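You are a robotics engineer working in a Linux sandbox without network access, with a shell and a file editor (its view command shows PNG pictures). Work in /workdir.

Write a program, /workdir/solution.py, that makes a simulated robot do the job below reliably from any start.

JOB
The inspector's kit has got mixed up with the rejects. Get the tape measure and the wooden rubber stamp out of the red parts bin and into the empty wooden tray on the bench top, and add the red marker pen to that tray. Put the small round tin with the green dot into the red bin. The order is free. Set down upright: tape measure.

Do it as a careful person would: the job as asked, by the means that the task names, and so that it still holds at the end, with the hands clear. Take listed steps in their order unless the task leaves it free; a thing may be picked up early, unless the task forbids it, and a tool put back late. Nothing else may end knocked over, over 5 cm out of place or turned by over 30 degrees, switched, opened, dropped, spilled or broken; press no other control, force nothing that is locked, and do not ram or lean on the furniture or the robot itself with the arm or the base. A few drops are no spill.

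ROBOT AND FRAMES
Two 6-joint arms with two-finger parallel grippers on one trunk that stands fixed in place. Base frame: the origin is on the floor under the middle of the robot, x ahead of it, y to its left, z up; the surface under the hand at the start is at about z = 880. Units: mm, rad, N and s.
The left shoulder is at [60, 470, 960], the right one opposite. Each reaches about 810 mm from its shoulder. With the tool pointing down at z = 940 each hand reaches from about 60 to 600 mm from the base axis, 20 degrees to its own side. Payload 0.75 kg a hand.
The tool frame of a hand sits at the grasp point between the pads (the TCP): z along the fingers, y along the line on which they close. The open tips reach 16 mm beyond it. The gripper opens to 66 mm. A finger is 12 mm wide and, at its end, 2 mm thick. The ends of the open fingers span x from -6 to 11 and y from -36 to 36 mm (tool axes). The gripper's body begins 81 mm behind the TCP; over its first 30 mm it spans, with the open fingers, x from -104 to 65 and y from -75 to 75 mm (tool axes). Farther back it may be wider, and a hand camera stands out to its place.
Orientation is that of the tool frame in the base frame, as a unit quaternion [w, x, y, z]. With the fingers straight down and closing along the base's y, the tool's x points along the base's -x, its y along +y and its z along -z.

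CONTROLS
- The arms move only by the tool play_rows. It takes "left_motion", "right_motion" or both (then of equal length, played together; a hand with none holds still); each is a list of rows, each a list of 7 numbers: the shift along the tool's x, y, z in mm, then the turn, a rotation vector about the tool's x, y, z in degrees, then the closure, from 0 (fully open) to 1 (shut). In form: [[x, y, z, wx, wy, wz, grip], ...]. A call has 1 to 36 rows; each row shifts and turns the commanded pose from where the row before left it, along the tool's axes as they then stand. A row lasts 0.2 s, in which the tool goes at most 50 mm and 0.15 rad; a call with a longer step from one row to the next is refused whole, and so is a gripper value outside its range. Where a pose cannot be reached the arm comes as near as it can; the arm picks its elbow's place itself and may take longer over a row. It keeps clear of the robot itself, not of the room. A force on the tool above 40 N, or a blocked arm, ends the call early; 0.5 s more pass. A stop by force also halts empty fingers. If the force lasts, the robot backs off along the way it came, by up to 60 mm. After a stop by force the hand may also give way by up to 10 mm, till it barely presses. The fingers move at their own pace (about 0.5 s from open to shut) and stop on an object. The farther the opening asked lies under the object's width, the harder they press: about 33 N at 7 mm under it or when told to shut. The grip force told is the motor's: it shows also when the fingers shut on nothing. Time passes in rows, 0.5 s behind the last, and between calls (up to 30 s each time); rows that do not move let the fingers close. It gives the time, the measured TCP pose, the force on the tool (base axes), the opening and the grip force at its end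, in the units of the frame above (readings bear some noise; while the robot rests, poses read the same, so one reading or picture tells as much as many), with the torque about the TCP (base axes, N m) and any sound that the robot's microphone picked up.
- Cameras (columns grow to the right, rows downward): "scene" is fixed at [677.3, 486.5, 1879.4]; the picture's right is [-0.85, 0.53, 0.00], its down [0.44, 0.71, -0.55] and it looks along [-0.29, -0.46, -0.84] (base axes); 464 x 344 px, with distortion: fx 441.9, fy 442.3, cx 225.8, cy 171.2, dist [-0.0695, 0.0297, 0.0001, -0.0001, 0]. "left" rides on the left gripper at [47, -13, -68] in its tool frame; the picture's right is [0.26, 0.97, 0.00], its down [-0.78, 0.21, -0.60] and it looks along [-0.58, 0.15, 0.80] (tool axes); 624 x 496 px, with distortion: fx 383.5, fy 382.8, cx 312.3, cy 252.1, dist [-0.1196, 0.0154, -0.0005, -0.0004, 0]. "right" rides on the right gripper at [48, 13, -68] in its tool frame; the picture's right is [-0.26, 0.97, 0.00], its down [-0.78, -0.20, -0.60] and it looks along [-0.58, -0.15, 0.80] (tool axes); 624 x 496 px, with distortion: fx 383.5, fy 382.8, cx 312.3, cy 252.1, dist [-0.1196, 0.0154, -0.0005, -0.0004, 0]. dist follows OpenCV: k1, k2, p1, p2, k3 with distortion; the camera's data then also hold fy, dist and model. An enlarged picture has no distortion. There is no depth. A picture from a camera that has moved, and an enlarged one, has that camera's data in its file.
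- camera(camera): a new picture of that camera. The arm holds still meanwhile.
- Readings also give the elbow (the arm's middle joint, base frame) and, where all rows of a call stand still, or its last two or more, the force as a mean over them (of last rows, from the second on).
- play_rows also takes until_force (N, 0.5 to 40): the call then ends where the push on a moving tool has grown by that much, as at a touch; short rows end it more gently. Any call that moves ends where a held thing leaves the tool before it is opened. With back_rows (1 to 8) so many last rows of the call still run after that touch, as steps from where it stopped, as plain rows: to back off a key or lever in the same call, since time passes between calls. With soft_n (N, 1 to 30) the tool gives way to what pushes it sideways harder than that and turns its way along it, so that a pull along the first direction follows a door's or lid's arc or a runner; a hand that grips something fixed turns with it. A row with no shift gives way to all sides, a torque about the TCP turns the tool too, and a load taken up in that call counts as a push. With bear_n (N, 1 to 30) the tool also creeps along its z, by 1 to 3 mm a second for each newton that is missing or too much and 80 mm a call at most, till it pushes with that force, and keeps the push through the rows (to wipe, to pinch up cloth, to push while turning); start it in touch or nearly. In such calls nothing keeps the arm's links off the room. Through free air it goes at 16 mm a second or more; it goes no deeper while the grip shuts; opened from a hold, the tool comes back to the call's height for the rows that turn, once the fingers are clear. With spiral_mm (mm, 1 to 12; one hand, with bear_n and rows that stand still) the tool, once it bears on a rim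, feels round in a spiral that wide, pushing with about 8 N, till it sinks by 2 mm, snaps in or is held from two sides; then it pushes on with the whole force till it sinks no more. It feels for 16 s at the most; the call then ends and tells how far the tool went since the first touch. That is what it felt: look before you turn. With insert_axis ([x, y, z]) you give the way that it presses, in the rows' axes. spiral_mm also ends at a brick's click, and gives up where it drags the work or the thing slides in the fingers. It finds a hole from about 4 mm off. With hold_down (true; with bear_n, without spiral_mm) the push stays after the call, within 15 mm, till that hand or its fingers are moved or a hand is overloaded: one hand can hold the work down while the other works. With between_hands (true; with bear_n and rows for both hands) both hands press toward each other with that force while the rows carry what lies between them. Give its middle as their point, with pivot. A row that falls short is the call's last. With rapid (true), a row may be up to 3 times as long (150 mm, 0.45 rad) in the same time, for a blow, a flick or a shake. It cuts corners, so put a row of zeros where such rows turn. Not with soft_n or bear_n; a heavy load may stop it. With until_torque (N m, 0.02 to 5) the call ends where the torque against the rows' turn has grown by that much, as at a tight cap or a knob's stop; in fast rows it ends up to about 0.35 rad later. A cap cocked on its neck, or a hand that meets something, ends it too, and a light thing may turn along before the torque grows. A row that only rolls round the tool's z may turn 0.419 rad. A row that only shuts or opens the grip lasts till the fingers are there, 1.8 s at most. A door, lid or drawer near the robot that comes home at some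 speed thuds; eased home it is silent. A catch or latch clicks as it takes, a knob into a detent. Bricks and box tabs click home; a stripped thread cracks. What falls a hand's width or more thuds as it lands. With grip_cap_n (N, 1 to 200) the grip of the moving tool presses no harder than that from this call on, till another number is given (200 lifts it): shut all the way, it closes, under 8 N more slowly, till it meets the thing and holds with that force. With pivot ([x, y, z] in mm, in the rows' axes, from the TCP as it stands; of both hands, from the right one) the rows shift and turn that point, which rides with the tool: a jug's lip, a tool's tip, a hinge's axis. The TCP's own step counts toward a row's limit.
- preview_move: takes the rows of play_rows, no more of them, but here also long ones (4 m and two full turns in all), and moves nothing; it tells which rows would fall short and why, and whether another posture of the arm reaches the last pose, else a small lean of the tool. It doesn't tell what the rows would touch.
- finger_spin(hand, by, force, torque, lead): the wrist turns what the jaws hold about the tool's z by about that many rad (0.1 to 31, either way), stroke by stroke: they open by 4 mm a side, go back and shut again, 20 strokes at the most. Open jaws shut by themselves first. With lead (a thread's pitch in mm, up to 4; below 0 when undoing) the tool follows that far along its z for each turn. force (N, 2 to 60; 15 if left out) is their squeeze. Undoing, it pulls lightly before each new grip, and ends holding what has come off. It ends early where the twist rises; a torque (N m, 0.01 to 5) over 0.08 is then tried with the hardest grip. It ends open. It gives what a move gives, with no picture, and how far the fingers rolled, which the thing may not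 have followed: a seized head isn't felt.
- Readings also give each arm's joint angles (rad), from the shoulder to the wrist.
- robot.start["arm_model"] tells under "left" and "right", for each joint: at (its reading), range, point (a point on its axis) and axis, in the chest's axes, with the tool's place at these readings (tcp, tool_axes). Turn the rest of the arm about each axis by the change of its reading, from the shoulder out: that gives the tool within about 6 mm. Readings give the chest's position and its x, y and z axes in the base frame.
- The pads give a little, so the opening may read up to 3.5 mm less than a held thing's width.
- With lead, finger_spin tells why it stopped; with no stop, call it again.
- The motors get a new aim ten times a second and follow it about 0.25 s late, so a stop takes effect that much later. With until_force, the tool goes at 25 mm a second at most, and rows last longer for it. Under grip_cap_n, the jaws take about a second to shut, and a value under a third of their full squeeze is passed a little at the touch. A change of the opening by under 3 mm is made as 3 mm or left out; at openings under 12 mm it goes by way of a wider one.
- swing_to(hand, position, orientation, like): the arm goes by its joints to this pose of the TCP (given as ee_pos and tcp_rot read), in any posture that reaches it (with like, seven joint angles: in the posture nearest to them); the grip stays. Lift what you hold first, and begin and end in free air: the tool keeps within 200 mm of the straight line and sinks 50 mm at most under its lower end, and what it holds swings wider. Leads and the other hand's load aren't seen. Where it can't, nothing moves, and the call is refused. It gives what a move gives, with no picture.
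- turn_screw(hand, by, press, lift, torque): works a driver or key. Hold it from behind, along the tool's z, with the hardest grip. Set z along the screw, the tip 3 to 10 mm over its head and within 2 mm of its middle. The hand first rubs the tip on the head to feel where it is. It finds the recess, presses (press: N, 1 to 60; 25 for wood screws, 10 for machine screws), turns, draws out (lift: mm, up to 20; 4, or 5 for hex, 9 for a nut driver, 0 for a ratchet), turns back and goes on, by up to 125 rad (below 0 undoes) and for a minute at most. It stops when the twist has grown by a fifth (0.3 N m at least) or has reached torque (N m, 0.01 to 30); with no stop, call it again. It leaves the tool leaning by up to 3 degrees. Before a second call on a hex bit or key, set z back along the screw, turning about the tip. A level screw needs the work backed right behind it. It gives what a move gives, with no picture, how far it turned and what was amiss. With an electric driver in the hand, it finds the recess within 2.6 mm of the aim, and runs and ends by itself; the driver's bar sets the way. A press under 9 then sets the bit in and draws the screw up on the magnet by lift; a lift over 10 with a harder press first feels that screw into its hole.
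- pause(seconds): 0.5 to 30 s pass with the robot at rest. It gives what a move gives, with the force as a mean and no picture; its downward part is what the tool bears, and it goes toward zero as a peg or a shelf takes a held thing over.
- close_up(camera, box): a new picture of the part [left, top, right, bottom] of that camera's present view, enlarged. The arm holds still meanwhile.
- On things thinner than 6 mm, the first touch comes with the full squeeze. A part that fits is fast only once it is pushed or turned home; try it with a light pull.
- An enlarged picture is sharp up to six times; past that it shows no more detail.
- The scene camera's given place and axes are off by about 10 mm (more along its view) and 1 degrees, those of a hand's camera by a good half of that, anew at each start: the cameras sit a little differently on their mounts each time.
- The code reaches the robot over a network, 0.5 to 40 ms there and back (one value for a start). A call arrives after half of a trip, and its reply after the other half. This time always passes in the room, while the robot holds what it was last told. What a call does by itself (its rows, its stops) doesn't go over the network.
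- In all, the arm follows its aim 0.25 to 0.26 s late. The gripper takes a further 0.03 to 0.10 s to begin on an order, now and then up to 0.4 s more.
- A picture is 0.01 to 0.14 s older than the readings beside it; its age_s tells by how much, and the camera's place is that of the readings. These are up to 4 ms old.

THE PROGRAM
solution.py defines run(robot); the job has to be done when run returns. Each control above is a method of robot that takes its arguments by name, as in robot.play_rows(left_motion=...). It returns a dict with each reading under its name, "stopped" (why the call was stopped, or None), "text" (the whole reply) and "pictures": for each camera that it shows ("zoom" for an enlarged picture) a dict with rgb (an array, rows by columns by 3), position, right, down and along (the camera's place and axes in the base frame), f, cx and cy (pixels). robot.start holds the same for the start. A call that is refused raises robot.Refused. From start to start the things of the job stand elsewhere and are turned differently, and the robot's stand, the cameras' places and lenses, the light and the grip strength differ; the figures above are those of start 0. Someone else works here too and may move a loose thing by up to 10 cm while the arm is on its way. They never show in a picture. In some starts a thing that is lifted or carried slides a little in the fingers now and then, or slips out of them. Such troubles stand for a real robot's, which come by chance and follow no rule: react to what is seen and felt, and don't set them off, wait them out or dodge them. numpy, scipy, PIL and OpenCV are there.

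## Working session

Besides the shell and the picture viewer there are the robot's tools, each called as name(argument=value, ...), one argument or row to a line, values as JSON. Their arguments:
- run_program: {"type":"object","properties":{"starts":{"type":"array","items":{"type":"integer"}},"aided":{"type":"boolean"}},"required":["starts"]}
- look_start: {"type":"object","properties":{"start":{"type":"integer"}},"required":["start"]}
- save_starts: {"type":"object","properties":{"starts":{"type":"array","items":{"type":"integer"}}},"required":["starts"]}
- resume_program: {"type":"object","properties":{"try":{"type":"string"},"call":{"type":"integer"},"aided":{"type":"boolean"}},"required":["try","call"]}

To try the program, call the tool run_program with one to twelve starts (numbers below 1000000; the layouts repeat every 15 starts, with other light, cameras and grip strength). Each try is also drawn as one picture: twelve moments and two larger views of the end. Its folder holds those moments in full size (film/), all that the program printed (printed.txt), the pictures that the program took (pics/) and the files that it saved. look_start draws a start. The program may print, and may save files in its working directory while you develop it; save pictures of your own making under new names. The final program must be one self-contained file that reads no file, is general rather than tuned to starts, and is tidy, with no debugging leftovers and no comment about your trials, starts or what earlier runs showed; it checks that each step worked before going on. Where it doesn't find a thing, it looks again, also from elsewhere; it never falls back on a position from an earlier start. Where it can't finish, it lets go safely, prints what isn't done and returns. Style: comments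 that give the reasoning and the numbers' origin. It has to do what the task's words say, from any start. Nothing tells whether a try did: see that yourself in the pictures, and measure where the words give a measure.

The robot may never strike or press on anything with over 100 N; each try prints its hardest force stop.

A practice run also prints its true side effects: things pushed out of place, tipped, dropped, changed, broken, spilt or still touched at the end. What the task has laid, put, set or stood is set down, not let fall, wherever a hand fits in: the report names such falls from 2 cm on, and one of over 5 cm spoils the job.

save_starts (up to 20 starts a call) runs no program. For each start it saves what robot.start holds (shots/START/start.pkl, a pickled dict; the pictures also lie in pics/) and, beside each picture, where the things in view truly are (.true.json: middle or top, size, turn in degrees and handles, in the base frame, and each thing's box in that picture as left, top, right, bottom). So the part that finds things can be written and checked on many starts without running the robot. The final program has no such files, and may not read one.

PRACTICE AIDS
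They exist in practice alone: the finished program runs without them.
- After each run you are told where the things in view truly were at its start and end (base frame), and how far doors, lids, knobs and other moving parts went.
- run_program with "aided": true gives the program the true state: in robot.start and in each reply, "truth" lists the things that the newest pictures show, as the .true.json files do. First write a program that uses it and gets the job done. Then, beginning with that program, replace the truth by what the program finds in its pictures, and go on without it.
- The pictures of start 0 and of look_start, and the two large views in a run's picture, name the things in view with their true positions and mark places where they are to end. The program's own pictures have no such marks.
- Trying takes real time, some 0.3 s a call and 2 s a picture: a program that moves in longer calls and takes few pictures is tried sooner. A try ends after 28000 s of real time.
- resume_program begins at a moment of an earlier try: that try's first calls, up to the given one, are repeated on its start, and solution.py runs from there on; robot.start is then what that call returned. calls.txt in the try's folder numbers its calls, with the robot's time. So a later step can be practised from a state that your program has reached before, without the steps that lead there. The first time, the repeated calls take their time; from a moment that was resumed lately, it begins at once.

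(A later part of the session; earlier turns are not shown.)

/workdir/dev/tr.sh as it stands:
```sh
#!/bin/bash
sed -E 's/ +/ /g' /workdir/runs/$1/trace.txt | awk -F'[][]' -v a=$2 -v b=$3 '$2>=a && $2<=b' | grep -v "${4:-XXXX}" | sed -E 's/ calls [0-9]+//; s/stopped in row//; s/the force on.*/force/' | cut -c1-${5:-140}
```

run_program(
  starts=[18,31,32,4,12,0,10,11],
  aided=true,
)

```text
start 18: the program ran to its end; ended at 380 s after 200 calls; force stops 4, the hardest at 40 N; side effects: none; picture: runs/015_start18/film.png
truly, at the start (base frame, mm): tape measure middle [380.0, 70.0, 917.0], turned -90.0 degrees; wooden tray top [420.0, -130.0, 884.0], turned -90.0 degrees; rubber stamp middle [465.0, 70.0, 923.0], turned -90.0 degrees; marker pen middle [496.0, -314.0, 889.0], turned -75.0 degrees; green-dot desiccant tin middle [304.0, 302.0, 887.0], turned -57.0 degrees; reject bin top [420.0, 70.0, 884.0], turned -90.0 degrees; bench scale tare button middle [561.0, 370.0, 944.0], slid to -0.0 (shut 0.0, open 2.0); brass cartridge middle [592.0, -560.0, 893.0], turned 3.0 degrees; left bench drawer middle [399.0, 450.0, 752.0], slid to 0.0 (shut 0.0, open 360.0); brass cartridge middle [614.0, -560.0, 893.0], turned 3.0 degrees; right bench drawer middle [399.0, -450.0, 752.0], slid to 0.0 (shut 0.0, open 360.0); brass cartridge middle [592.0, -300.0, 897.0], turned 3.0 degrees; metal frame middle [700.0, -300.0, 1045.0], turned -90.0 degrees; brass cartridge middle [635.0, -560.0, 893.0], turned 3.0 degrees; lot card middle [600.0, 640.0, 881.0], turned -90.0 degrees; brass cartridge middle [614.0, -300.0, 897.0], turned 3.0 degrees
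truly, at the end (base frame, mm): tape measure middle [343.0, -115.0, 922.0], turned -14.0 degrees; wooden tray top [420.0, -130.0, 884.0], turned -90.0 degrees; rubber stamp middle [427.0, -93.0, 928.0], turned -180.0 degrees; marker pen middle [417.0, -153.0, 898.0], turned 1.0 degrees; green-dot desiccant tin middle [425.0, 45.0, 891.0], turned -15.0 degrees; reject bin top [418.0, 70.0, 884.0], turned -90.0 degrees; bench scale tare button middle [561.0, 370.0, 944.0], slid to -0.0 (shut 0.0, open 2.0); brass cartridge middle [592.0, -300.0, 897.0], turned 3.0 degrees; brass cartridge middle [592.0, -560.0, 893.0], turned 3.0 degrees; brass cartridge middle [614.0, -560.0, 893.0], turned 3.0 degrees; left bench drawer middle [399.0, 450.0, 752.0], slid to 0.0 (shut 0.0, open 360.0); metal frame middle [700.0, -300.0, 1045.0], turned -90.0 degrees; right bench drawer middle [399.0, -450.0, 752.0], slid to 0.0 (shut 0.0, open 360.0); brass cartridge middle [614.0, -300.0, 897.0], turned 3.0 degrees; brass cartridge middle [635.0, -300.0, 897.0], turned 3.0 degrees; brass cartridge middle [635.0, -560.0, 893.0], turned 3.0 degrees
truly, parts that move: bench scale tare button slides from 0 (shut) to 2 (open) mm: -0 at the start, -0 to -0 on the way, -0 at the end; left bench drawer slides from 0 (shut) to 360 (open) mm: 0 at the start, 0 to 0 on the way, 0 at the end; right bench drawer slides from 0 (shut) to 360 (open) mm: 0 at the start, 0 to 0 on the way, 0 at the end
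the tin slipped out of the fingers

start 31: the program ran to its end; ended at 338 s after 203 calls; force stops 4, the hardest at 40 N; side effects: none; picture: runs/015_start31/film.png
truly, at the start (base frame, mm): tape measure middle [430.0, 120.0, 917.0], turned -90.0 degrees; wooden tray top [399.0, -90.0, 884.0], turned 89.0 degrees; rubber stamp middle [515.0, 120.0, 923.0], turned -90.0 degrees; marker pen middle [409.0, -300.0, 889.0], turned 69.0 degrees; green-dot desiccant tin middle [434.0, 305.0, 887.0], turned -132.0 degrees; reject bin top [470.0, 120.0, 884.0], turned -90.0 degrees; bench scale tare button middle [611.0, 420.0, 944.0], slid to -0.0 (shut 0.0, open 2.0); left bench drawer middle [449.0, 500.0, 752.0], slid to 0.0 (shut 0.0, open 360.0); brass cartridge middle [642.0, -510.0, 893.0], turned 3.0 degrees; right bench drawer middle [449.0, -400.0, 752.0], slid to 0.0 (shut 0.0, open 360.0); brass cartridge middle [664.0, -510.0, 893.0], turned 3.0 degrees
truly, at the end (base frame, mm): tape measure middle [417.0, -65.0, 922.0], turned -17.0 degrees; wooden tray top [399.0, -90.0, 884.0], turned 89.0 degrees; rubber stamp middle [333.0, -54.0, 928.0], turned -179.0 degrees; marker pen middle [407.0, -114.0, 898.0], turned -1.0 degrees; green-dot desiccant tin middle [431.0, 94.0, 891.0], turned 167.0 degrees; reject bin top [469.0, 120.0, 884.0], turned -90.0 degrees; bench scale tare button middle [611.0, 420.0, 944.0], slid to -0.0 (shut 0.0, open 2.0); reject bin middle [469.0, 120.0, 942.0], turned -90.0 degrees; right bench drawer middle [449.0, -400.0, 752.0], slid to 0.0 (shut 0.0, open 360.0); brass cartridge middle [642.0, -510.0, 893.0], turned 3.0 degrees; left bench drawer middle [449.0, 500.0, 752.0], slid to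 0.0 (shut 0.0, open 360.0); brass cartridge middle [664.0, -510.0, 893.0], turned 3.0 degrees
truly, parts that move: bench scale tare button slides from 0 (shut) to 2 (open) mm: -0 at the start, -0 to -0 on the way, -0 at the end; left bench drawer slides from 0 (shut) to 360 (open) mm: 0 at the start, 0 to 0 on the way, 0 at the end; right bench drawer slides from 0 (shut) to 360 (open) mm: 0 at the start, 0 to 0 on the way, 0 at the end
the tin slipped out of the fingers

start 32: the program ran to its end; ended at 284 s after 165 calls; force stops 5, the hardest at 40 N; side effects: none; picture: runs/015_start32/film.png
truly, at the start (base frame, mm): tape measure middle [380.0, 120.0, 917.0], turned -90.0 degrees; wooden tray top [395.0, -69.0, 884.0], turned 76.0 degrees; rubber stamp middle [465.0, 120.0, 923.0], turned -90.0 degrees; marker pen middle [305.0, -327.0, 889.0], turned -4.0 degrees; green-dot desiccant tin middle [329.0, 369.0, 887.0], turned -78.0 degrees; reject bin middle [420.0, 120.0, 942.0], turned -90.0 degrees; empty wooden tray middle [395.0, -69.0, 893.0], turned 76.0 degrees; brass cartridge middle [592.0, -510.0, 893.0], turned 3.0 degrees; brass cartridge middle [614.0, -510.0, 893.0], turned 3.0 degrees; right bench drawer middle [399.0, -400.0, 752.0], slid to 0.0 (shut 0.0, open 360.0); brass cartridge middle [635.0, -510.0, 893.0], turned 3.0 degrees; brass cartridge middle [592.0, -250.0, 897.0], turned 3.0 degrees; brass cartridge middle [657.0, -510.0, 893.0], turned 3.0 degrees
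truly, at the end (base frame, mm): tape measure middle [369.0, -19.0, 922.0], turned 167.0 degrees; wooden tray top [395.0, -69.0, 884.0], turned 76.0 degrees; rubber stamp middle [306.0, -67.0, 928.0], turned -106.0 degrees; marker pen middle [397.0, -92.0, 898.0], turned -14.0 degrees; green-dot desiccant tin middle [424.0, 138.0, 891.0], turned -14.0 degrees; reject bin top [416.0, 123.0, 884.0], turned -90.0 degrees; bench scale tare button middle [561.0, 420.0, 944.0], slid to -0.0 (shut 0.0, open 2.0); brass cartridge middle [592.0, -510.0, 893.0], turned 3.0 degrees; brass cartridge middle [614.0, -510.0, 893.0], turned 3.0 degrees; reject bin middle [416.0, 123.0, 942.0], turned -90.0 degrees; left bench drawer middle [399.0, 500.0, 752.0], slid to 0.0 (shut 0.0, open 360.0); right bench drawer middle [399.0, -400.0, 752.0], slid to 0.0 (shut 0.0, open 360.0); brass cartridge middle [592.0, -250.0, 897.0], turned 3.0 degrees; brass cartridge middle [635.0, -510.0, 893.0], turned 3.0 degrees; brass cartridge middle [657.0, -510.0, 893.0], turned 3.0 degrees; metal frame middle [700.0, -250.0, 1045.0], turned -90.0 degrees
truly, parts that move: right bench drawer slides from 0 (shut) to 360 (open) mm: 0 at the start, 0 to 0 on the way, 0 at the end; left bench drawer slides from 0 (shut) to 360 (open) mm: 0 at the start, 0 to 0 on the way, 0 at the end; bench scale tare button slides from 0 (shut) to 2 (open) mm: -0 at the start, -0 to -0 on the way, -0 at the end
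the tin is not where it was

start 4: the program ran to its end; ended at 440 s after 223 calls; force stops 0; side effects: empty tray was pushed out of place; reject bin was pushed out of place; picture: runs/015_start4/film.png
truly, at the start (base frame, mm): tape measure middle [380.0, 70.0, 917.0], turned -90.0 degrees; wooden tray top [409.0, -111.0, 884.0], turned 99.0 degrees; rubber stamp middle [465.0, 70.0, 923.0], turned -90.0 degrees; marker pen middle [432.0, -421.0, 889.0], turned 138.0 degrees; green-dot desiccant tin middle [342.0, 317.0, 887.0], turned 131.0 degrees; reject bin top [420.0, 70.0, 884.0], turned -90.0 degrees; empty wooden tray middle [409.0, -111.0, 893.0], turned 99.0 degrees; bench scale tare button middle [562.0, 370.0, 944.0], slid to -0.0 (shut 0.0, open 2.0); reject bin middle [420.0, 70.0, 942.0], turned -90.0 degrees; left bench drawer middle [399.0, 450.0, 752.0], slid to 0.0 (shut 0.0, open 360.0)
truly, at the end (base frame, mm): tape measure middle [366.0, -172.0, 922.0], turned -10.0 degrees; wooden tray top [433.0, -193.0, 884.0], turned 94.0 degrees; rubber stamp middle [435.0, -89.0, 923.0], turned -16.0 degrees; marker pen middle [442.0, -213.0, 898.0], turned -175.0 degrees; green-dot desiccant tin middle [342.0, 317.0, 887.0], turned 131.0 degrees; reject bin top [460.0, -45.0, 884.0], turned -86.0 degrees; bench scale tare button middle [562.0, 370.0, 944.0], slid to -0.0 (shut 0.0, open 2.0); empty wooden tray middle [433.0, -193.0, 893.0], turned 94.0 degrees; brass cartridge middle [592.0, -560.0, 893.0], turned 3.0 degrees; brass cartridge middle [592.0, -300.0, 897.0], turned 3.0 degrees; brass cartridge middle [613.0, -560.0, 893.0], turned 3.0 degrees; metal frame middle [700.0, -300.0, 1045.0], turned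 -90.0 degrees; left bench drawer middle [399.0, 450.0, 752.0], slid to 0.0 (shut 0.0, open 360.0); right bench drawer middle [399.0, -450.0, 752.0], slid to 0.0 (shut 0.0, open 360.0); brass cartridge middle [614.0, -300.0, 897.0], turned 3.0 degrees; brass cartridge middle [635.0, -560.0, 893.0], turned 3.0 degrees
truly, parts that move: bench scale tare button slides from 0 (shut) to 2 (open) mm: -0 at the start, -0 to -0 on the way, -0 at the end; left bench drawer slides from 0 (shut) to 360 (open) mm: 0 at the start, 0 to 0 on the way, 0 at the end; right bench drawer slides from 0 (shut) to 360 (open) mm: 0 at the start, 0 to 0 on the way, 0 at the end
Not done: the marker pen was not seen in its place in the tray.
Not done: the rubber stamp was not seen in its place in the tray.
Not done: the tape measure was not seen in its place in the tray.
Not done: the tin was not seen in its place in the bin.

start 12: the program ran to its end; ended at 341 s after 178 calls; force stops 2, the hardest at 40 N; side effects: none; picture: runs/015_start12/film.png
truly, at the start (base frame, mm): tape measure middle [380.0, 70.0, 917.0], turned -90.0 degrees; wooden tray top [405.0, -110.0, 884.0], turned 92.0 degrees; rubber stamp middle [465.0, 70.0, 923.0], turned -90.0 degrees; marker pen middle [299.0, -297.0, 889.0], turned -109.0 degrees; green-dot desiccant tin middle [438.0, 367.0, 887.0], turned 128.0 degrees; reject bin top [420.0, 70.0, 884.0], turned -90.0 degrees; reject bin middle [420.0, 70.0, 942.0], turned -90.0 degrees; brass cartridge middle [592.0, -560.0, 893.0], turned 3.0 degrees; empty wooden tray middle [405.0, -110.0, 893.0], turned 92.0 degrees; brass cartridge middle [614.0, -560.0, 893.0], turned 3.0 degrees; right bench drawer middle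 [399.0, -450.0, 752.0], slid to 0.0 (shut 0.0, open 360.0); brass cartridge middle [592.0, -300.0, 897.0], turned 3.0 degrees; metal frame middle [700.0, -300.0, 1045.0], turned -90.0 degrees; brass cartridge middle [635.0, -560.0, 893.0], turned 3.0 degrees; brass cartridge middle [657.0, -560.0, 893.0], turned 3.0 degrees; brass cartridge middle [614.0, -300.0, 897.0], turned 3.0 degrees
truly, at the end (base frame, mm): tape measure middle [424.0, -82.0, 922.0], turned -162.0 degrees; wooden tray top [405.0, -110.0, 884.0], turned 92.0 degrees; rubber stamp middle [336.0, -80.0, 928.0], turned 168.0 degrees; marker pen middle [400.0, -131.0, 898.0], turned -179.0 degrees; green-dot desiccant tin middle [413.0, 51.0, 891.0], turned 37.0 degrees; reject bin top [420.0, 70.0, 884.0], turned -90.0 degrees; bench scale tare button middle [561.0, 370.0, 944.0], slid to -0.0 (shut 0.0, open 2.0); brass cartridge middle [592.0, -560.0, 893.0], turned 3.0 degrees; brass cartridge middle [592.0, -300.0, 897.0], turned 3.0 degrees; brass cartridge middle [614.0, -560.0, 893.0], turned 3.0 degrees; left bench drawer middle [399.0, 450.0, 752.0], slid to 0.0 (shut 0.0, open 360.0); right bench drawer middle [399.0, -450.0, 752.0], slid to 0.0 (shut 0.0, open 360.0); metal frame middle [700.0, -300.0, 1045.0], turned -90.0 degrees; brass cartridge middle [614.0, -300.0, 897.0], turned 3.0 degrees; brass cartridge middle [635.0, -560.0, 893.0], turned 3.0 degrees; brass cartridge middle [635.0, -300.0, 897.0], turned 3.0 degrees
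truly, parts that move: right bench drawer slides from 0 (shut) to 360 (open) mm: 0 at the start, 0 to 0 on the way, 0 at the end; bench scale tare button slides from 0 (shut) to 2 (open) mm: -0 at the start, -0 to -0 on the way, -0 at the end; left bench drawer slides from 0 (shut) to 360 (open) mm: 0 at the start, 0 to 0 on the way, 0 at the end
the tin is not between the fingers

start 0: the program ran to its end; ended at 362 s after 181 calls; force stops 2, the hardest at 40 N; side effects: none; picture: runs/015_start0/film.png
truly, at the start (base frame, mm): tape measure middle [380.0, 70.0, 917.0], turned -90.0 degrees; wooden tray top [449.0, -99.0, 884.0], turned 91.0 degrees; rubber stamp middle [465.0, 70.0, 923.0], turned -90.0 degrees; marker pen middle [453.0, -427.0, 889.0], turned 83.0 degrees; green-dot desiccant tin middle [296.0, 277.0, 887.0], turned -125.0 degrees; reject bin top [420.0, 70.0, 884.0], turned -90.0 degrees; empty wooden tray middle [449.0, -99.0, 893.0], turned 91.0 degrees; bench scale tare button middle [562.0, 370.0, 944.0], slid to -0.0 (shut 0.0, open 2.0); reject bin middle [420.0, 70.0, 942.0], turned -90.0 degrees; metal frame middle [700.0, -300.0, 1045.0], turned -90.0 degrees; brass cartridge middle [592.0, -300.0, 897.0], turned 3.0 degrees; brass cartridge middle [614.0, -300.0, 897.0], turned 3.0 degrees; left bench drawer middle [399.0, 450.0, 752.0], slid to 0.0 (shut 0.0, open 360.0)
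truly, at the end (base frame, mm): tape measure middle [456.0, -77.0, 922.0], turned 1.0 degrees; wooden tray top [450.0, -99.0, 884.0], turned 91.0 degrees; rubber stamp middle [370.0, -84.0, 928.0], turned -135.0 degrees; marker pen middle [446.0, -122.0, 898.0], turned -179.0 degrees; green-dot desiccant tin middle [413.0, 55.0, 891.0], turned 78.0 degrees; reject bin top [416.0, 72.0, 884.0], turned -90.0 degrees; bench scale tare button middle [562.0, 370.0, 944.0], slid to -0.0 (shut 0.0, open 2.0); brass cartridge middle [592.0, -300.0, 897.0], turned 3.0 degrees; brass cartridge middle [592.0, -560.0, 893.0], turned 3.0 degrees; brass cartridge middle [613.0, -560.0, 893.0], turned 3.0 degrees; left bench drawer middle [399.0, 450.0, 752.0], slid to 0.0 (shut 0.0, open 360.0); right bench drawer middle [399.0, -450.0, 752.0], slid to 0.0 (shut 0.0, open 360.0); metal frame middle [700.0, -300.0, 1045.0], turned -90.0 degrees; brass cartridge middle [614.0, -300.0, 897.0], turned 3.0 degrees; brass cartridge middle [635.0, -300.0, 897.0], turned 3.0 degrees; brass cartridge middle [635.0, -560.0, 893.0], turned 3.0 degrees
truly, parts that move: bench scale tare button slides from 0 (shut) to 2 (open) mm: -0 at the start, -0 to -0 on the way, -0 at the end; left bench drawer slides from 0 (shut) to 360 (open) mm: 0 at the start, 0 to 0 on the way, 0 at the end; right bench drawer slides from 0 (shut) to 360 (open) mm: 0 at the start, 0 to 0 on the way, 0 at the end

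start 10: the program ran to its end; ended at 327 s after 175 calls; force stops 0; side effects: none; picture: runs/015_start10/film.png
truly, at the start (base frame, mm): tape measure middle [380.0, 70.0, 917.0], turned -90.0 degrees; wooden tray top [420.0, -130.0, 884.0], turned -90.0 degrees; rubber stamp middle [465.0, 70.0, 923.0], turned -90.0 degrees; marker pen middle [363.0, -269.0, 889.0], turned -179.0 degrees; green-dot desiccant tin middle [369.0, 200.0, 887.0], turned -163.0 degrees; bench scale tare button middle [561.0, 370.0, 944.0], slid to -0.0 (shut 0.0, open 2.0); brass cartridge middle [592.0, -560.0, 893.0], turned 3.0 degrees; brass cartridge middle [614.0, -560.0, 893.0], turned 3.0 degrees; left bench drawer middle [399.0, 450.0, 752.0], slid to 0.0 (shut 0.0, open 360.0); right bench drawer middle [399.0, -450.0, 752.0], slid to 0.0 (shut 0.0, open 360.0); brass cartridge middle [592.0, -300.0, 897.0], turned 3.0 degrees; metal frame middle [700.0, -300.0, 1045.0], turned -90.0 degrees; brass cartridge middle [635.0, -560.0, 893.0], turned 3.0 degrees; lot card middle [600.0, 640.0, 881.0], turned -90.0 degrees; brass cartridge middle [614.0, -300.0, 897.0], turned 3.0 degrees; brass cartridge middle [657.0, -560.0, 893.0], turned 3.0 degrees
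truly, at the end (base frame, mm): tape measure middle [339.0, -117.0, 922.0], turned -60.0 degrees; wooden tray top [420.0, -130.0, 884.0], turned -90.0 degrees; rubber stamp middle [402.0, -88.0, 928.0], turned 180.0 degrees; marker pen middle [451.0, -151.0, 898.0], turned 180.0 degrees; green-dot desiccant tin middle [424.0, 38.0, 891.0], turned -164.0 degrees; reject bin top [417.0, 70.0, 884.0], turned -90.0 degrees; bench scale tare button middle [561.0, 370.0, 944.0], slid to -0.0 (shut 0.0, open 2.0); brass cartridge middle [592.0, -560.0, 893.0], turned 3.0 degrees; brass cartridge middle [592.0, -300.0, 897.0], turned 3.0 degrees; left bench drawer middle [399.0, 450.0, 752.0], slid to 0.0 (shut 0.0, open 360.0); brass cartridge middle [614.0, -560.0, 893.0], turned 3.0 degrees; right bench drawer middle [399.0, -450.0, 752.0], slid to 0.0 (shut 0.0, open 360.0); metal frame middle [700.0, -300.0, 1045.0], turned -90.0 degrees; brass cartridge middle [614.0, -300.0, 897.0], turned 3.0 degrees; brass cartridge middle [635.0, -560.0, 893.0], turned 3.0 degrees; brass cartridge middle [635.0, -300.0, 897.0], turned 3.0 degrees
truly, parts that move: bench scale tare button slides from 0 (shut) to 2 (open) mm: -0 at the start, -0 to -0 on the way, -0 at the end; left bench drawer slides from 0 (shut) to 360 (open) mm: 0 at the start, 0 to 0 on the way, 0 at the end; right bench drawer slides from 0 (shut) to 360 (open) mm: 0 at the start, 0 to 0 on the way, 0 at the end

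start 11: the program ran to its end; ended at 670 s after 326 calls; force stops 8, the hardest at 40 N; side effects: none; picture: runs/015_start11/film.png
truly, at the start (base frame, mm): tape measure middle [380.0, 70.0, 917.0], turned -90.0 degrees; wooden tray top [351.0, -192.0, 884.0], turned 146.0 degrees; rubber stamp middle [465.0, 70.0, 923.0], turned -90.0 degrees; marker pen middle [457.0, -427.0, 889.0], turned 97.0 degrees; green-dot desiccant tin middle [446.0, 283.0, 887.0], turned -27.0 degrees; reject bin top [420.0, 70.0, 884.0], turned -90.0 degrees; empty wooden tray middle [351.0, -192.0, 893.0], turned 146.0 degrees; bench scale tare button middle [562.0, 370.0, 944.0], slid to -0.0 (shut 0.0, open 2.0); reject bin middle [420.0, 70.0, 942.0], turned -90.0 degrees; metal frame middle [700.0, -300.0, 1045.0], turned -90.0 degrees; brass cartridge middle [592.0, -300.0, 897.0], turned 3.0 degrees; brass cartridge middle [614.0, -300.0, 897.0], turned 3.0 degrees; left bench drawer middle [399.0, 450.0, 752.0], slid to 0.0 (shut 0.0, open 360.0)
truly, at the end (base frame, mm): tape measure middle [361.0, -133.0, 922.0], turned -123.0 degrees; wooden tray top [351.0, -192.0, 884.0], turned 146.0 degrees; rubber stamp middle [308.0, -198.0, 928.0], turned -125.0 degrees; marker pen middle [374.0, -196.0, 898.0], turned -125.0 degrees; green-dot desiccant tin middle [489.0, 201.0, 887.0], turned -29.0 degrees; reject bin top [420.0, 70.0, 884.0], turned -90.0 degrees; bench scale tare button middle [562.0, 370.0, 944.0], slid to -0.0 (shut 0.0, open 2.0); empty wooden tray middle [351.0, -192.0, 893.0], turned 146.0 degrees; brass cartridge middle [592.0, -300.0, 897.0], turned 3.0 degrees; brass cartridge middle [592.0, -560.0, 893.0], turned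 3.0 degrees; brass cartridge middle [613.0, -560.0, 893.0], turned 3.0 degrees; right bench drawer middle [399.0, -450.0, 752.0], slid to 0.0 (shut 0.0, open 360.0); metal frame middle [700.0, -300.0, 1045.0], turned -90.0 degrees; left bench drawer middle [399.0, 450.0, 752.0], slid to 0.0 (shut 0.0, open 360.0); brass cartridge middle [614.0, -300.0, 897.0], turned 3.0 degrees; brass cartridge middle [635.0, -300.0, 897.0], turned 3.0 degrees
truly, parts that move: bench scale tare button slides from 0 (shut) to 2 (open) mm: -0 at the start, -0 to -0 on the way, -0 at the end; left bench drawer slides from 0 (shut) to 360 (open) mm: 0 at the start, 0 to 0 on the way, 0 at the end; right bench drawer slides from 0 (shut) to 360 (open) mm: 0 at the start, 0 to 0 on the way, 0 at the end; can lid turns from 0 (shut) to 103 (open) degrees: 103 at the start, 103 to 103 on the way, 103 at the end
the tin lies otherwise than planned for
the tin is not between the fingers
the tin is not between the fingers
the tin is not between the fingers
the tin is not between the fingers
the tin is not between the fingers
the tin is not between the fingers
the tin is not between the fingers
the tin is not between the fingers
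the tin is not between the fingers
the tin is not between the fingers
the tin is not between the fingers
Not done: the tin was not seen in its place in the bin.
```

```bash
cd /workdir; grep -n "===\|SETBACK\|MOVED\|TRUTH bin\|TRUTH tray" runs/015_start4/trace.txt | cut -c1-150 | head -50
```

```text
5:[1]    TRUTH tray [409.0, -111.0, 893.0] 99.0 0 880.0
6:[1]    TRUTH bin [420.0, 70.0, 942.0] -90.0 0 880.0
35:[17] === PICK pen right cost 1 z8 spot [ 424.3 -136.9  889. ]
49:[31] === PUT right
70:[46] === PICK tape left cost 2 z35 spot [392.3 216.7 880. ]
89:[60] === PUT left
114:[78] === PICK tape left cost 9 z35 spot [ 345.6 -101.6  889. ]
128:[87] === PUT left
160:[111] === PICK stamp left cost 41 z46 spot [290.6  66.5 880. ]
174:[122] === PUT left
199:[142] === PICK stamp right cost 4 z46 spot [440.5 -86.3 889. ]
204:[153] MOVED bin
214:[160] MOVED bin
222:[162] === PUT right
228:[164]    TRUTH bin [459.0, -26.0, 942.0] -82.0 0 880.0
229:[164]    TRUTH tray [434.0, -177.0, 893.0] 98.0 0 880.0
234:[165]    TRUTH bin [461.0, -32.0, 942.0] -83.0 0 880.0
235:[165]    TRUTH tray [434.0, -181.0, 893.0] 97.0 0 880.0
237:[166]    TRUTH bin [461.0, -32.0, 943.0] -83.0 0 880.0
238:[166]    TRUTH tray [434.0, -182.0, 893.0] 97.0 0 880.0
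244:[168]    TRUTH bin [462.0, -39.0, 949.0] -84.0 6 879.0
245:[168]    TRUTH tray [434.0, -185.0, 893.0] 96.0 0 880.0
249:[169]    TRUTH bin [457.0, -44.0, 949.0] -85.0 6 879.0
250:[169]    TRUTH tray [433.0, -188.0, 893.0] 95.0 0 880.0
253:[170]    TRUTH bin [456.0, -44.0, 949.0] -85.0 6 880.0
254:[170]    TRUTH tray [433.0, -189.0, 893.0] 95.0 0 880.0
258:[171]    TRUTH bin [456.0, -45.0, 949.0] -85.0 6 880.0
261:[172]    TRUTH bin [456.0, -46.0, 950.0] -85.0 6 880.0
262:[172]    TRUTH tray [433.0, -190.0, 893.0] 95.0 0 880.0
268:[173]    TRUTH bin [459.0, -45.0, 948.0] -85.0 4 880.0
273:[174]    TRUTH bin [460.0, -45.0, 942.0] -86.0 0 880.0
274:[174]    TRUTH tray [433.0, -193.0, 893.0] 94.0 0 880.0
298:[192] MOVED bin
304:[198] MOVED tray
310:[202] MOVED bin
349:[221] === END
```

```bash
cd /workdir; grep -n "===\|SETBACK\|MOVED\|TRUTH tin" runs/015_start11/trace.txt | cut -c1-150 | head -50
```

```text
4:[1]    TRUTH tin [446.0, 283.0, 887.0] -27.0 0 880.0
34:[17] === PICK pen right cost 1 z8 spot [ 371. -201.  889.]
48:[26] === PUT right
68:[41] === PICK stamp left cost 2 z46 spot [400.6 204.2 880. ]
86:[59] === PUT left
113:[78] === PICK stamp left cost 6 z46 spot [ 303.4 -200.1  889. ]
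131:[91] === PUT left
163:[114] === PICK tape left cost 18 z39 spot [282.1 -66.4 880. ]
178:[126] === PUT left
205:[145] === PICK tape right cost 2 z35 spot [ 358.4 -135.5  889. ]
222:[160] === PUT right
247:[179] === PICK tin left cost 3 z7 spot [410.1  52.9 884. ]
251:[183]    TRUTH tin [471.0, 236.0, 887.0] -27.0 0 880.0
252:[184]    TRUTH tin [489.0, 201.0, 887.0] -29.0 0 880.0
256:[185] SETBACK pick the tin lies otherwise than planned for
257:[185] === PICK tin left cost 7 z8 spot [433.  233.7 880. ]
268:[197] SETBACK pick the tin is not between the fingers
273:[201] === PICK tin left cost 7 z8 spot [433.2 233.7 880. ]
283:[210] SETBACK pick the tin is not between the fingers
288:[213] === PICK tin left cost 6 z8 spot [433.4 233.7 880. ]
298:[222] SETBACK pick the tin is not between the fingers
303:[225] === PICK tin left cost 6 z8 spot [433.7 233.8 880. ]
313:[233] SETBACK pick the tin is not between the fingers
318:[236] === PICK tin left cost 6 z8 spot [434.1 233.8 880. ]
328:[244] SETBACK pick the tin is not between the fingers
333:[247] === PICK tin left cost 6 z8 spot [434.1 233.7 880. ]
343:[255] SETBACK pick the tin is not between the fingers
348:[258] === PICK tin left cost 6 z8 spot [434.  233.7 880. ]
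358:[267] SETBACK pick the tin is not between the fingers
363:[270] === PICK tin left cost 9 z8 spot [434.4 233.9 880. ]
373:[279] SETBACK pick the tin is not between the fingers
378:[282] === PICK tin left cost 6 z8 spot [434.3 233.7 880. ]
388:[290] SETBACK pick the tin is not between the fingers
393:[293] === PICK tin left cost 6 z8 spot [449.9 263.6 880. ]
403:[301] SETBACK pick the tin is not between the fingers
408:[304] === PICK tin left cost 9 z8 spot [434.5 233.7 880. ]
418:[316] SETBACK pick the tin is not between the fingers
432:[324] === END
```

```bash
cd /workdir; dev/tr.sh 015_start4 105 166 XXX 170
```

```text
[105] TRUTH tape [341.0, -97.0, 922.0] -4.0 0 889.0 | held-model [-5. 4. -2.] tilt 1 gap 31.6
[106] TRUTH tape [341.0, -97.0, 922.0] -5.0 0 889.0 | held-model [-5. 4. -2.] tilt 2 gap 31.6
[107] touch left err [0.9 0.8 0.9] 1.6deg
[108] TRUTH tape [341.0, -97.0, 922.0] -5.0 1 889.0
[108] opening left 48.0 -> 47.7 0.0
[109] move left [332. -99.1 992. ] yaw174 lean-46 side1 err [ 1.3 -0.6 0.8] 0.6deg gap 47.7 F [-5. 28. -5.]
[110] opening left 66.0 -> 65.7 0.0
[111] look left [ 333.3 -100.4 995.3] yaw174 lean-46 side1 gap 65.7 n=161 med=0.17 bin [425.6 66.6] 0 tray [ 413.4 -114.8] 9
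[111] sight pen [ 425.6 -135.6 898. ] -171 tilt 0 q2.46 s0.95 
[111] sight tape [ 346.9 -100.1 922.5] -6 tilt 0 q2.67 s1.00 
[111] === PICK stamp left cost 41 z46 spot [290.6 66.5 880. ]
[112] move left [ 333.3 -100.4 1055.3] yaw174 lean-50 side7 err [-0.5 0.5 3.1] 0.6deg gap 65.7 F [ 7. -32. 6.]
[113] move left [ 465.6 66.9 1055.3] yaw-180 lean-18 side3 err [-0.3 -1. -0. ] 0.7deg gap 65.7 F [-19. 22. -12.]
[114] move left [465.6 66.9 994.6] yaw-180 lean-15 side0 err [ 1.4 -1. 0.1] 0.5deg gap 65.7 F [ 22. -26. 7.]
[115] look left [466.7 66.1 995. ] yaw-180 lean-15 side-0 gap 65.7 n=25 med=0.28 bin [426. 66.8] 0 tray [ 413. -114.6] 9
[115] sight stamp [470.2 65.6 923. ] 90 tilt 0 q1.57 s1.00 
[116] opening left 50.0 -> 49.6 0.1
[118] move left [463.5 65.6 953.6] yaw-180 lean-15 side0 err [ 0.6 -0.6 -1.1] 0.5deg gap 49.6 F [-10. 12. -3.]
[119] move left [463.5 65.6 939.6] yaw-180 lean-15 side-0 err [-0.1 -0.3 -1.5] 0.4deg gap 49.6 F [ 16. -21. 2.]
[120] look left [463.3 65.3 938.1] yaw180 lean-15 side-0 gap 49.6 n=0 med=0.00 bin [426. 66.8] 0 tray [ 413. -114.6] 9
[120] sight stamp [469.7 65.6 923. ] 86 tilt 0 q1.13 s0.94 
[121] opening left 0 -> 24.8 23.5
[122] TRUTH stamp [465.0, 71.0, 947.0] -90.0 0 908.0 | held-model [-6. 5. 2.] tilt 0 gap 24.8
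[122] move left [463.3 65.6 963.7] yaw180 lean-15 side0 err [ 0.4 0.2 -1.7] 0.2deg gap 24.8 F [ 1. -0. -8.]
[122] === PUT left
[123] TRUTH stamp [467.0, 71.0, 1044.0] -90.0 5 1002.0 | held-model [-5. 6. 2.] tilt 5 gap 24.8
[123] move left [ 463.8 65.8 1058.6] yaw180 lean-18 side3 err [ 1. 0.6 -0. ] 0.1deg gap 24.8 F [-0. -2. -7.]
[124] TRUTH stamp [285.0, 68.0, 1044.0] -89.0 0 1005.0 | held-model [-6. 3. 2.] tilt 0 gap 24.8
[124] move left [ 284.3 66.6 1058.6] yaw-180 lean-15 side0 err [-0.3 -1.1 0. ] 0.5deg gap 24.8 F [ 9. -19. 4.]
[125] TRUTH stamp [287.0, 72.0, 969.0] -90.0 0 930.0 | held-model [-5. 3. 1.] tilt 0 gap 24.8
[125] move left [284.3 66.6 983.6] yaw-180 lean-15 side0 err [1. 2.6 0.8] 0.1deg gap 24.8 F [ 1. -2. 6.]
[126] look left [285.7 69.2 984.5] yaw180 lean-15 side0 gap 24.8 n=106 med=0.74 bin [425.9 66.8] -0 tray [ 414.4 -114.6] 9
[127] TRUTH stamp [284.0, 70.0, 949.0] -90.0 0 910.0 | held-model [-6. 3. 1.] tilt 0 gap 24.8
[128] TRUTH stamp [284.0, 70.0, 945.0] -90.0 0 906.0 | held-model [-6. 3. 1.] tilt 0 gap 24.8
[129] TRUTH stamp [284.0, 70.0, 941.0] -90.0 0 902.0 | held-model [-6. 3. 1.] tilt 0 gap 24.8
[130] TRUTH stamp [284.0, 71.0, 937.0] -90.0 0 898.0 | held-model [-5. 3. 2.] tilt 0 gap 24.8
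[131] TRUTH stamp [284.0, 70.0, 933.0] -90.0 0 894.0 | held-model [-5. 3. 1.] tilt 0 gap 24.8
[132] TRUTH stamp [284.0, 70.0, 930.0] -90.0 0 891.0 | held-model [-5. 3. 2.] tilt 0 gap 24.8
[133] TRUTH stamp [284.0, 70.0, 926.0] -90.0 0 887.0 | held-model [-5. 3. 2.] tilt 0 gap 24.8
[134] TRUTH stamp [284.0, 70.0, 921.0] -90.0 0 882.0 | held-model [-5. 3. 1.] tilt 0 gap 24.8
[135] TRUTH stamp [284.0, 70.0, 919.0] -90.0 0 880.0 | held-model [-6. 3. 2.] tilt 0 gap 24.8
[136] TRUTH stamp [284.0, 69.0, 919.0] -90.0 0 880.0 | held-model [-6. 3. 3.] tilt 0 gap 24.4
[137] TRUTH stamp [285.0, 69.0, 919.0] -90.0 0 880.0 | held-model [-6. 3. 4.] tilt 1 gap 24.1
[138] touch left err [-0.3 -1.3 -4.3] 0.9deg
[139] opening left 41.5 -> 40.9 0.0
[140] move left [283.3 67.3 992.5] yaw-180 lean-15 side0 err [-1.8 0.5 -1. ] 0.4deg gap 40.9 F [ 0. 1. -9.]
[141] opening left 66.0 -> 66.0 0.1
[142] look left [281.1 67.5 992.1] yaw-180 lean-15 side-0 gap 66.0 n=141 med=1.00 bin [425.7 66.9] -0 tray [ 414.5 -114.7] 9
[142] sight stamp [289.9 66.4 919. ] 90 tilt 0 q2.02 s1.00 
[142] === PICK stamp right cost 4 z46 spot [440.5 -86.3 889. ]
[143] move left [ 281.1 67.5 1150. ] yaw-180 lean-15 side-0 err [-1.7 -0.5 -0.3] 0.2deg gap 66.0 F [ -8. 21. -16.]
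[144] move left [ 320. 430. 1150.] yaw-75 lean0 side0 err [1.1 1.3 2.9] 0.5deg gap 66.0 F [ -9. 1. -10.]
[147] move right [ 288.9 66.4 1149.9] yaw2 lean32 side22 err [-1.4 -1. 5.8] 0.5deg gap 65.7 F [ -5. -28. -17.]
[152] move right [288.9 66.4 992.7] yaw-0 lean25 side1 err [-0.3 -0.4 -2.5] 0.3deg gap 65.7 F [ 2. 11. -4.]
[153] MOVED bin
[153] landmarks bin [480.5 57.5] 179 tray [ 415.5 -114.3] 9
[153] look right [288.5 66.3 989.6] yaw-0 lean25 side0 gap 65.7 n=151 med=0.14 bin [478.3 66.7] 179 tray [ 414.9 -115.1] 9
[153] sight stamp [293.9 67.4 919. ] 94 tilt 0 q2.22 s0.55 
[154] move right [292.9 67.3 992.7] yaw4 lean25 side-0 err [-0.3 -0.1 -0.1] 0.3deg gap 65.7 F [ 7. 26. 6.]
[155] look right [292.5 67.3 992.3] yaw4 lean25 side-0 gap 65.7 n=97 med=0.22 bin [478. 66.8] 180 tray [ 414.9 -115.2] 9
[155] sight stamp [293.9 67.4 919. ] 94 tilt 0 q2.10 s0.46 
[156] opening right 50.0 -> 49.6 0.1
[157] move right [292.9 67.3 951.7] yaw4 lean25 side0 err [ 0.6 -0.2 -1.1] 0.4deg gap 49.6 F [ 9. 32. 4.]
[159] move right [292.9 67.3 937.7] yaw4 lean25 side0 err [-0.7 -0.2 -0.4] 0.2deg gap 49.6 F [ 1. -1. 4.]
[160] MOVED bin
[160] landmarks bin [624.5 15. ] 85 tray [ 414.9 -115.2] 9
[160] look right [292.5 67.1 937.3] yaw4 lean25 side-0 gap 49.6 n=48 med=0.17 bin [619. 17.2] 87 tray [ 415.1 -115.3] 9
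[160] sight stamp [294.9 67.4 919. ] 98 tilt 0 q2.02 s0.96 
[161] TRUTH stamp [285.0, 70.0, 919.0] -90.0 0 880.0
[161] opening right 0 -> 24.8 23.0
[162] TRUTH stamp [283.0, 71.0, 943.0] -90.0 0 904.0 | held-model [-10. 3. 1.] tilt 1 gap 24.8
[162] move right [292.4 67.7 961.4] yaw4 lean25 side-0 err [-1. 0.2 -0.8] 0.3deg gap 24.8 F [ -2. -10. -9.]
[162] === PUT right
[163] TRUTH stamp [282.0, 71.0, 1002.0] -90.0 2 962.0 | held-model [-10. 3. 1.] tilt 2 gap 24.8
[163] move right [ 291.4 67.8 1024.7] yaw4 lean27 side2 err [-1.2 -0.2 -5.3] 0.8deg gap 24.8 F [ 1. 3. -6.]
[164] TRUTH tape [366.0, -160.0, 922.0] -6.0 1 889.0
[164] TRUTH stamp [431.0, -78.0, 1013.0] -10.0 0 974.0 | held-model [-9. 6. 3.] tilt 1 gap 24.8
[164] TRUTH pen [444.0, -196.0, 898.0] -172.0 0 889.0
[164] TRUTH bin [459.0, -26.0, 942.0] -82.0 0 880.0
[164] TRUTH tray [434.0, -177.0, 893.0] 98.0 0 880.0
[164] move right [ 440.9 -88. 1024.7] yaw84 lean25 side-0 err [-1.5 2.7 4.2] 0.9deg gap 24.8 F [-17. -10. -7.]
[165] TRUTH tape [367.0, -164.0, 922.0] -7.0 1 889.0
[165] TRUTH stamp [435.0, -82.0, 983.0] -10.0 0 944.0 | held-model [-7. 6. 3.] tilt 0 gap 24.8
[165] TRUTH pen [443.0, -202.0, 898.0] -173.0 0 889.0
[165] TRUTH bin [461.0, -32.0, 942.0] -83.0 0 880.0
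[165] TRUTH tray [434.0, -181.0, 893.0] 97.0 0 880.0
[166] TRUTH stamp [434.0, -80.0, 980.0] -10.0 0 941.0 | held-model [-8. 6. 3.] tilt 1 gap 24.8
[166] TRUTH bin [461.0, -32.0, 943.0] -83.0 0 880.0
[166] TRUTH tray [434.0, -182.0, 893.0] 97.0 0 880.0
[166] move right [440.9 -88. 994.7] yaw84 lean25 side0 err [0.7 0.8 1.1] 0.6deg gap 24.8 F [10. 10. 10.]
```

```bash
cd /workdir; dev/tr.sh 015_start11 183 212 XXX 170; cat dev/ov2.py
```

```text
[183] TRUTH tin [471.0, 236.0, 887.0] -27.0 0 880.0
[184] TRUTH tin [489.0, 201.0, 887.0] -29.0 0 880.0
[184] move left [445. 280.2 954. ] yaw-60 lean10 side0 err [ 0.4 -0.1 -0.7] 0.2deg gap 65.6 F [13. -6. 0.]
[185] look left [445.4 280. 953.3] yaw-60 lean10 side-0 gap 65.6 n=60 med=0.22 bin [416.3 68.9] -1 tray [ 346.4 -192.3] 55
[185] sight tin [488. 199.5 887. ] 0 tilt 0 q-0.00 s0.84 FOUND q1.83
[185] SETBACK pick the tin lies otherwise than planned for
[185] === PICK tin left cost 7 z8 spot [433. 233.7 880. ]
[186] move left [ 445.4 280. 1118.3] yaw-60 lean10 side-0 err [ 0.1 2.2 -1.7] 0.3deg gap 65.6 F [-18. 8. -13.]
[188] move left [ 481.7 205.8 1118.3] yaw135 lean-30 side0 err [-1.5 1.6 5.5] 0.7deg gap 65.6 F [ 19. -11. 9.]
[190] move left [481.7 205.8 950. ] yaw135 lean-30 side0 err [-0.2 -0.1 -0.4] 0.3deg gap 65.6 F [ 2. -3. 8.]
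[191] look left [481.3 205.8 949.6] yaw135 lean-30 side-0 gap 65.6 n=69 med=0.25 bin [416.6 68.8] -1 tray [ 346.5 -192.2] 55
[191] sight tin [487. 200.5 887. ] 0 tilt 0 q0.92 s1.00 
[192] opening left 66.0 -> 65.6 0.0
[193] move left [480.7 206.8 909. ] yaw135 lean-30 side0 err [-0.6 -0.2 0.1] 0.4deg gap 65.6 F [ 2. -2. 8.]
[196] move left [480.7 206.8 895. ] yaw135 lean-30 side0 err [1.4 1.1 0.9] 0.4deg gap 65.8 F [ 4. 0. 11.]
[197] look left [482.1 207.9 896. ] yaw135 lean-30 side-0 gap 65.8 n=99 med=0.21 bin [416.6 68.8] -1 tray [ 346.5 -192.3] 55
[197] missing tin
[197] SETBACK pick the tin is not between the fingers
[199] move left [ 482.1 207.9 1135. ] yaw135 lean-30 side-0 err [ 1.7 0.5 -1.3] 0.3deg gap 65.6 F [ -2. 1. -10.]
[200] move left [ 407. 220.5 1135. ] yaw0 lean0 side0 err [-0.2 0.4 1.8] 0.6deg gap 65.6 F [-20. 14. -17.]
[201] look left [ 406.8 220.9 1136.8] yaw0 lean0 side-0 gap 65.6 n=53 med=0.34 bin [416.6 68.9] -1 tray [ 346.5 -192.3] 55
[201] sight tin [487. 201. 887.] 0 tilt 0 q1.49 s1.00 FOUND q1.49
[201] === PICK tin left cost 7 z8 spot [433.2 233.7 880. ]
[202] move left [ 480.7 207.3 1136.8] yaw135 lean-30 side-0 err [ 1. -0.8 -2.4] 0.7deg gap 65.6 F [ 20. -12. 13.]
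[204] move left [480.7 207.3 950. ] yaw135 lean-30 side0 err [-1.6 -0.3 -1.8] 0.2deg gap 65.6 F [-14. 10. -1.]
[205] look left [478.9 207.1 948.2] yaw135 lean-30 side0 gap 65.6 n=72 med=0.30 bin [416.8 68.8] -1 tray [ 346.5 -192.2] 55
[205] sight tin [486.5 201. 887. ] 0 tilt 0 q1.04 s1.00 
[206] opening left 66.0 -> 65.6 0.0
[208] move left [480.2 207.3 909. ] yaw135 lean-30 side0 err [ 0.8 -0.9 0.4] 0.1deg gap 65.6 F [ 2. -1. 6.]
[209] move left [480.2 207.3 895. ] yaw135 lean-30 side0 err [-0.7 0.7 1.2] 0.2deg gap 65.5 F [ 2. -2. 11.]
[210] look left [479.5 208. 896.2] yaw135 lean-30 side-0 gap 65.5 n=99 med=0.18 bin [416.8 68.9] -1 tray [ 346.5 -192.2] 55
[210] missing tin
[210] SETBACK pick the tin is not between the fingers
[211] move left [ 479.5 208. 1135. ] yaw135 lean-30 side-0 err [ 0.2 0.3 -4.8] 0.5deg gap 65.6 F [-17. 9. -12.]
[212] move left [ 406.5 221. 1135. ] yaw0 lean0 side0 err [ 0.2 -1. 0.8] 0.8deg gap 65.6 F [-19. 16. -18.]
import sys,cv2,numpy as np,glob
ims=[]
for a in sys.argv[1:]:
    run,ns=a.split(':'); d=glob.glob(f'/workdir/runs/{run}')[0]
    ims+=[cv2.imread(f'{d}/ov/{int(n):04d}.jpg') for n in ns.split(',')]
n=min(len(ims),3 if len(ims)<=9 else 4)
ims+=[np.zeros_like(ims[0])]*(-len(ims)%n)
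g=np.vstack([np.hstack(ims[k:k+n]) for k in range(0,len(ims),n)]); sc=min(1,1500/g.shape[1])
cv2.imwrite('/workdir/viz/a.png',cv2.resize(g,None,fx=sc,fy=sc,interpolation=cv2.INTER_AREA))
```

```bash
cd /workdir; python3 dev/ov2.py 015_start4:153,155,160 015_start11:191,197,201
```

```text
(no output)
```

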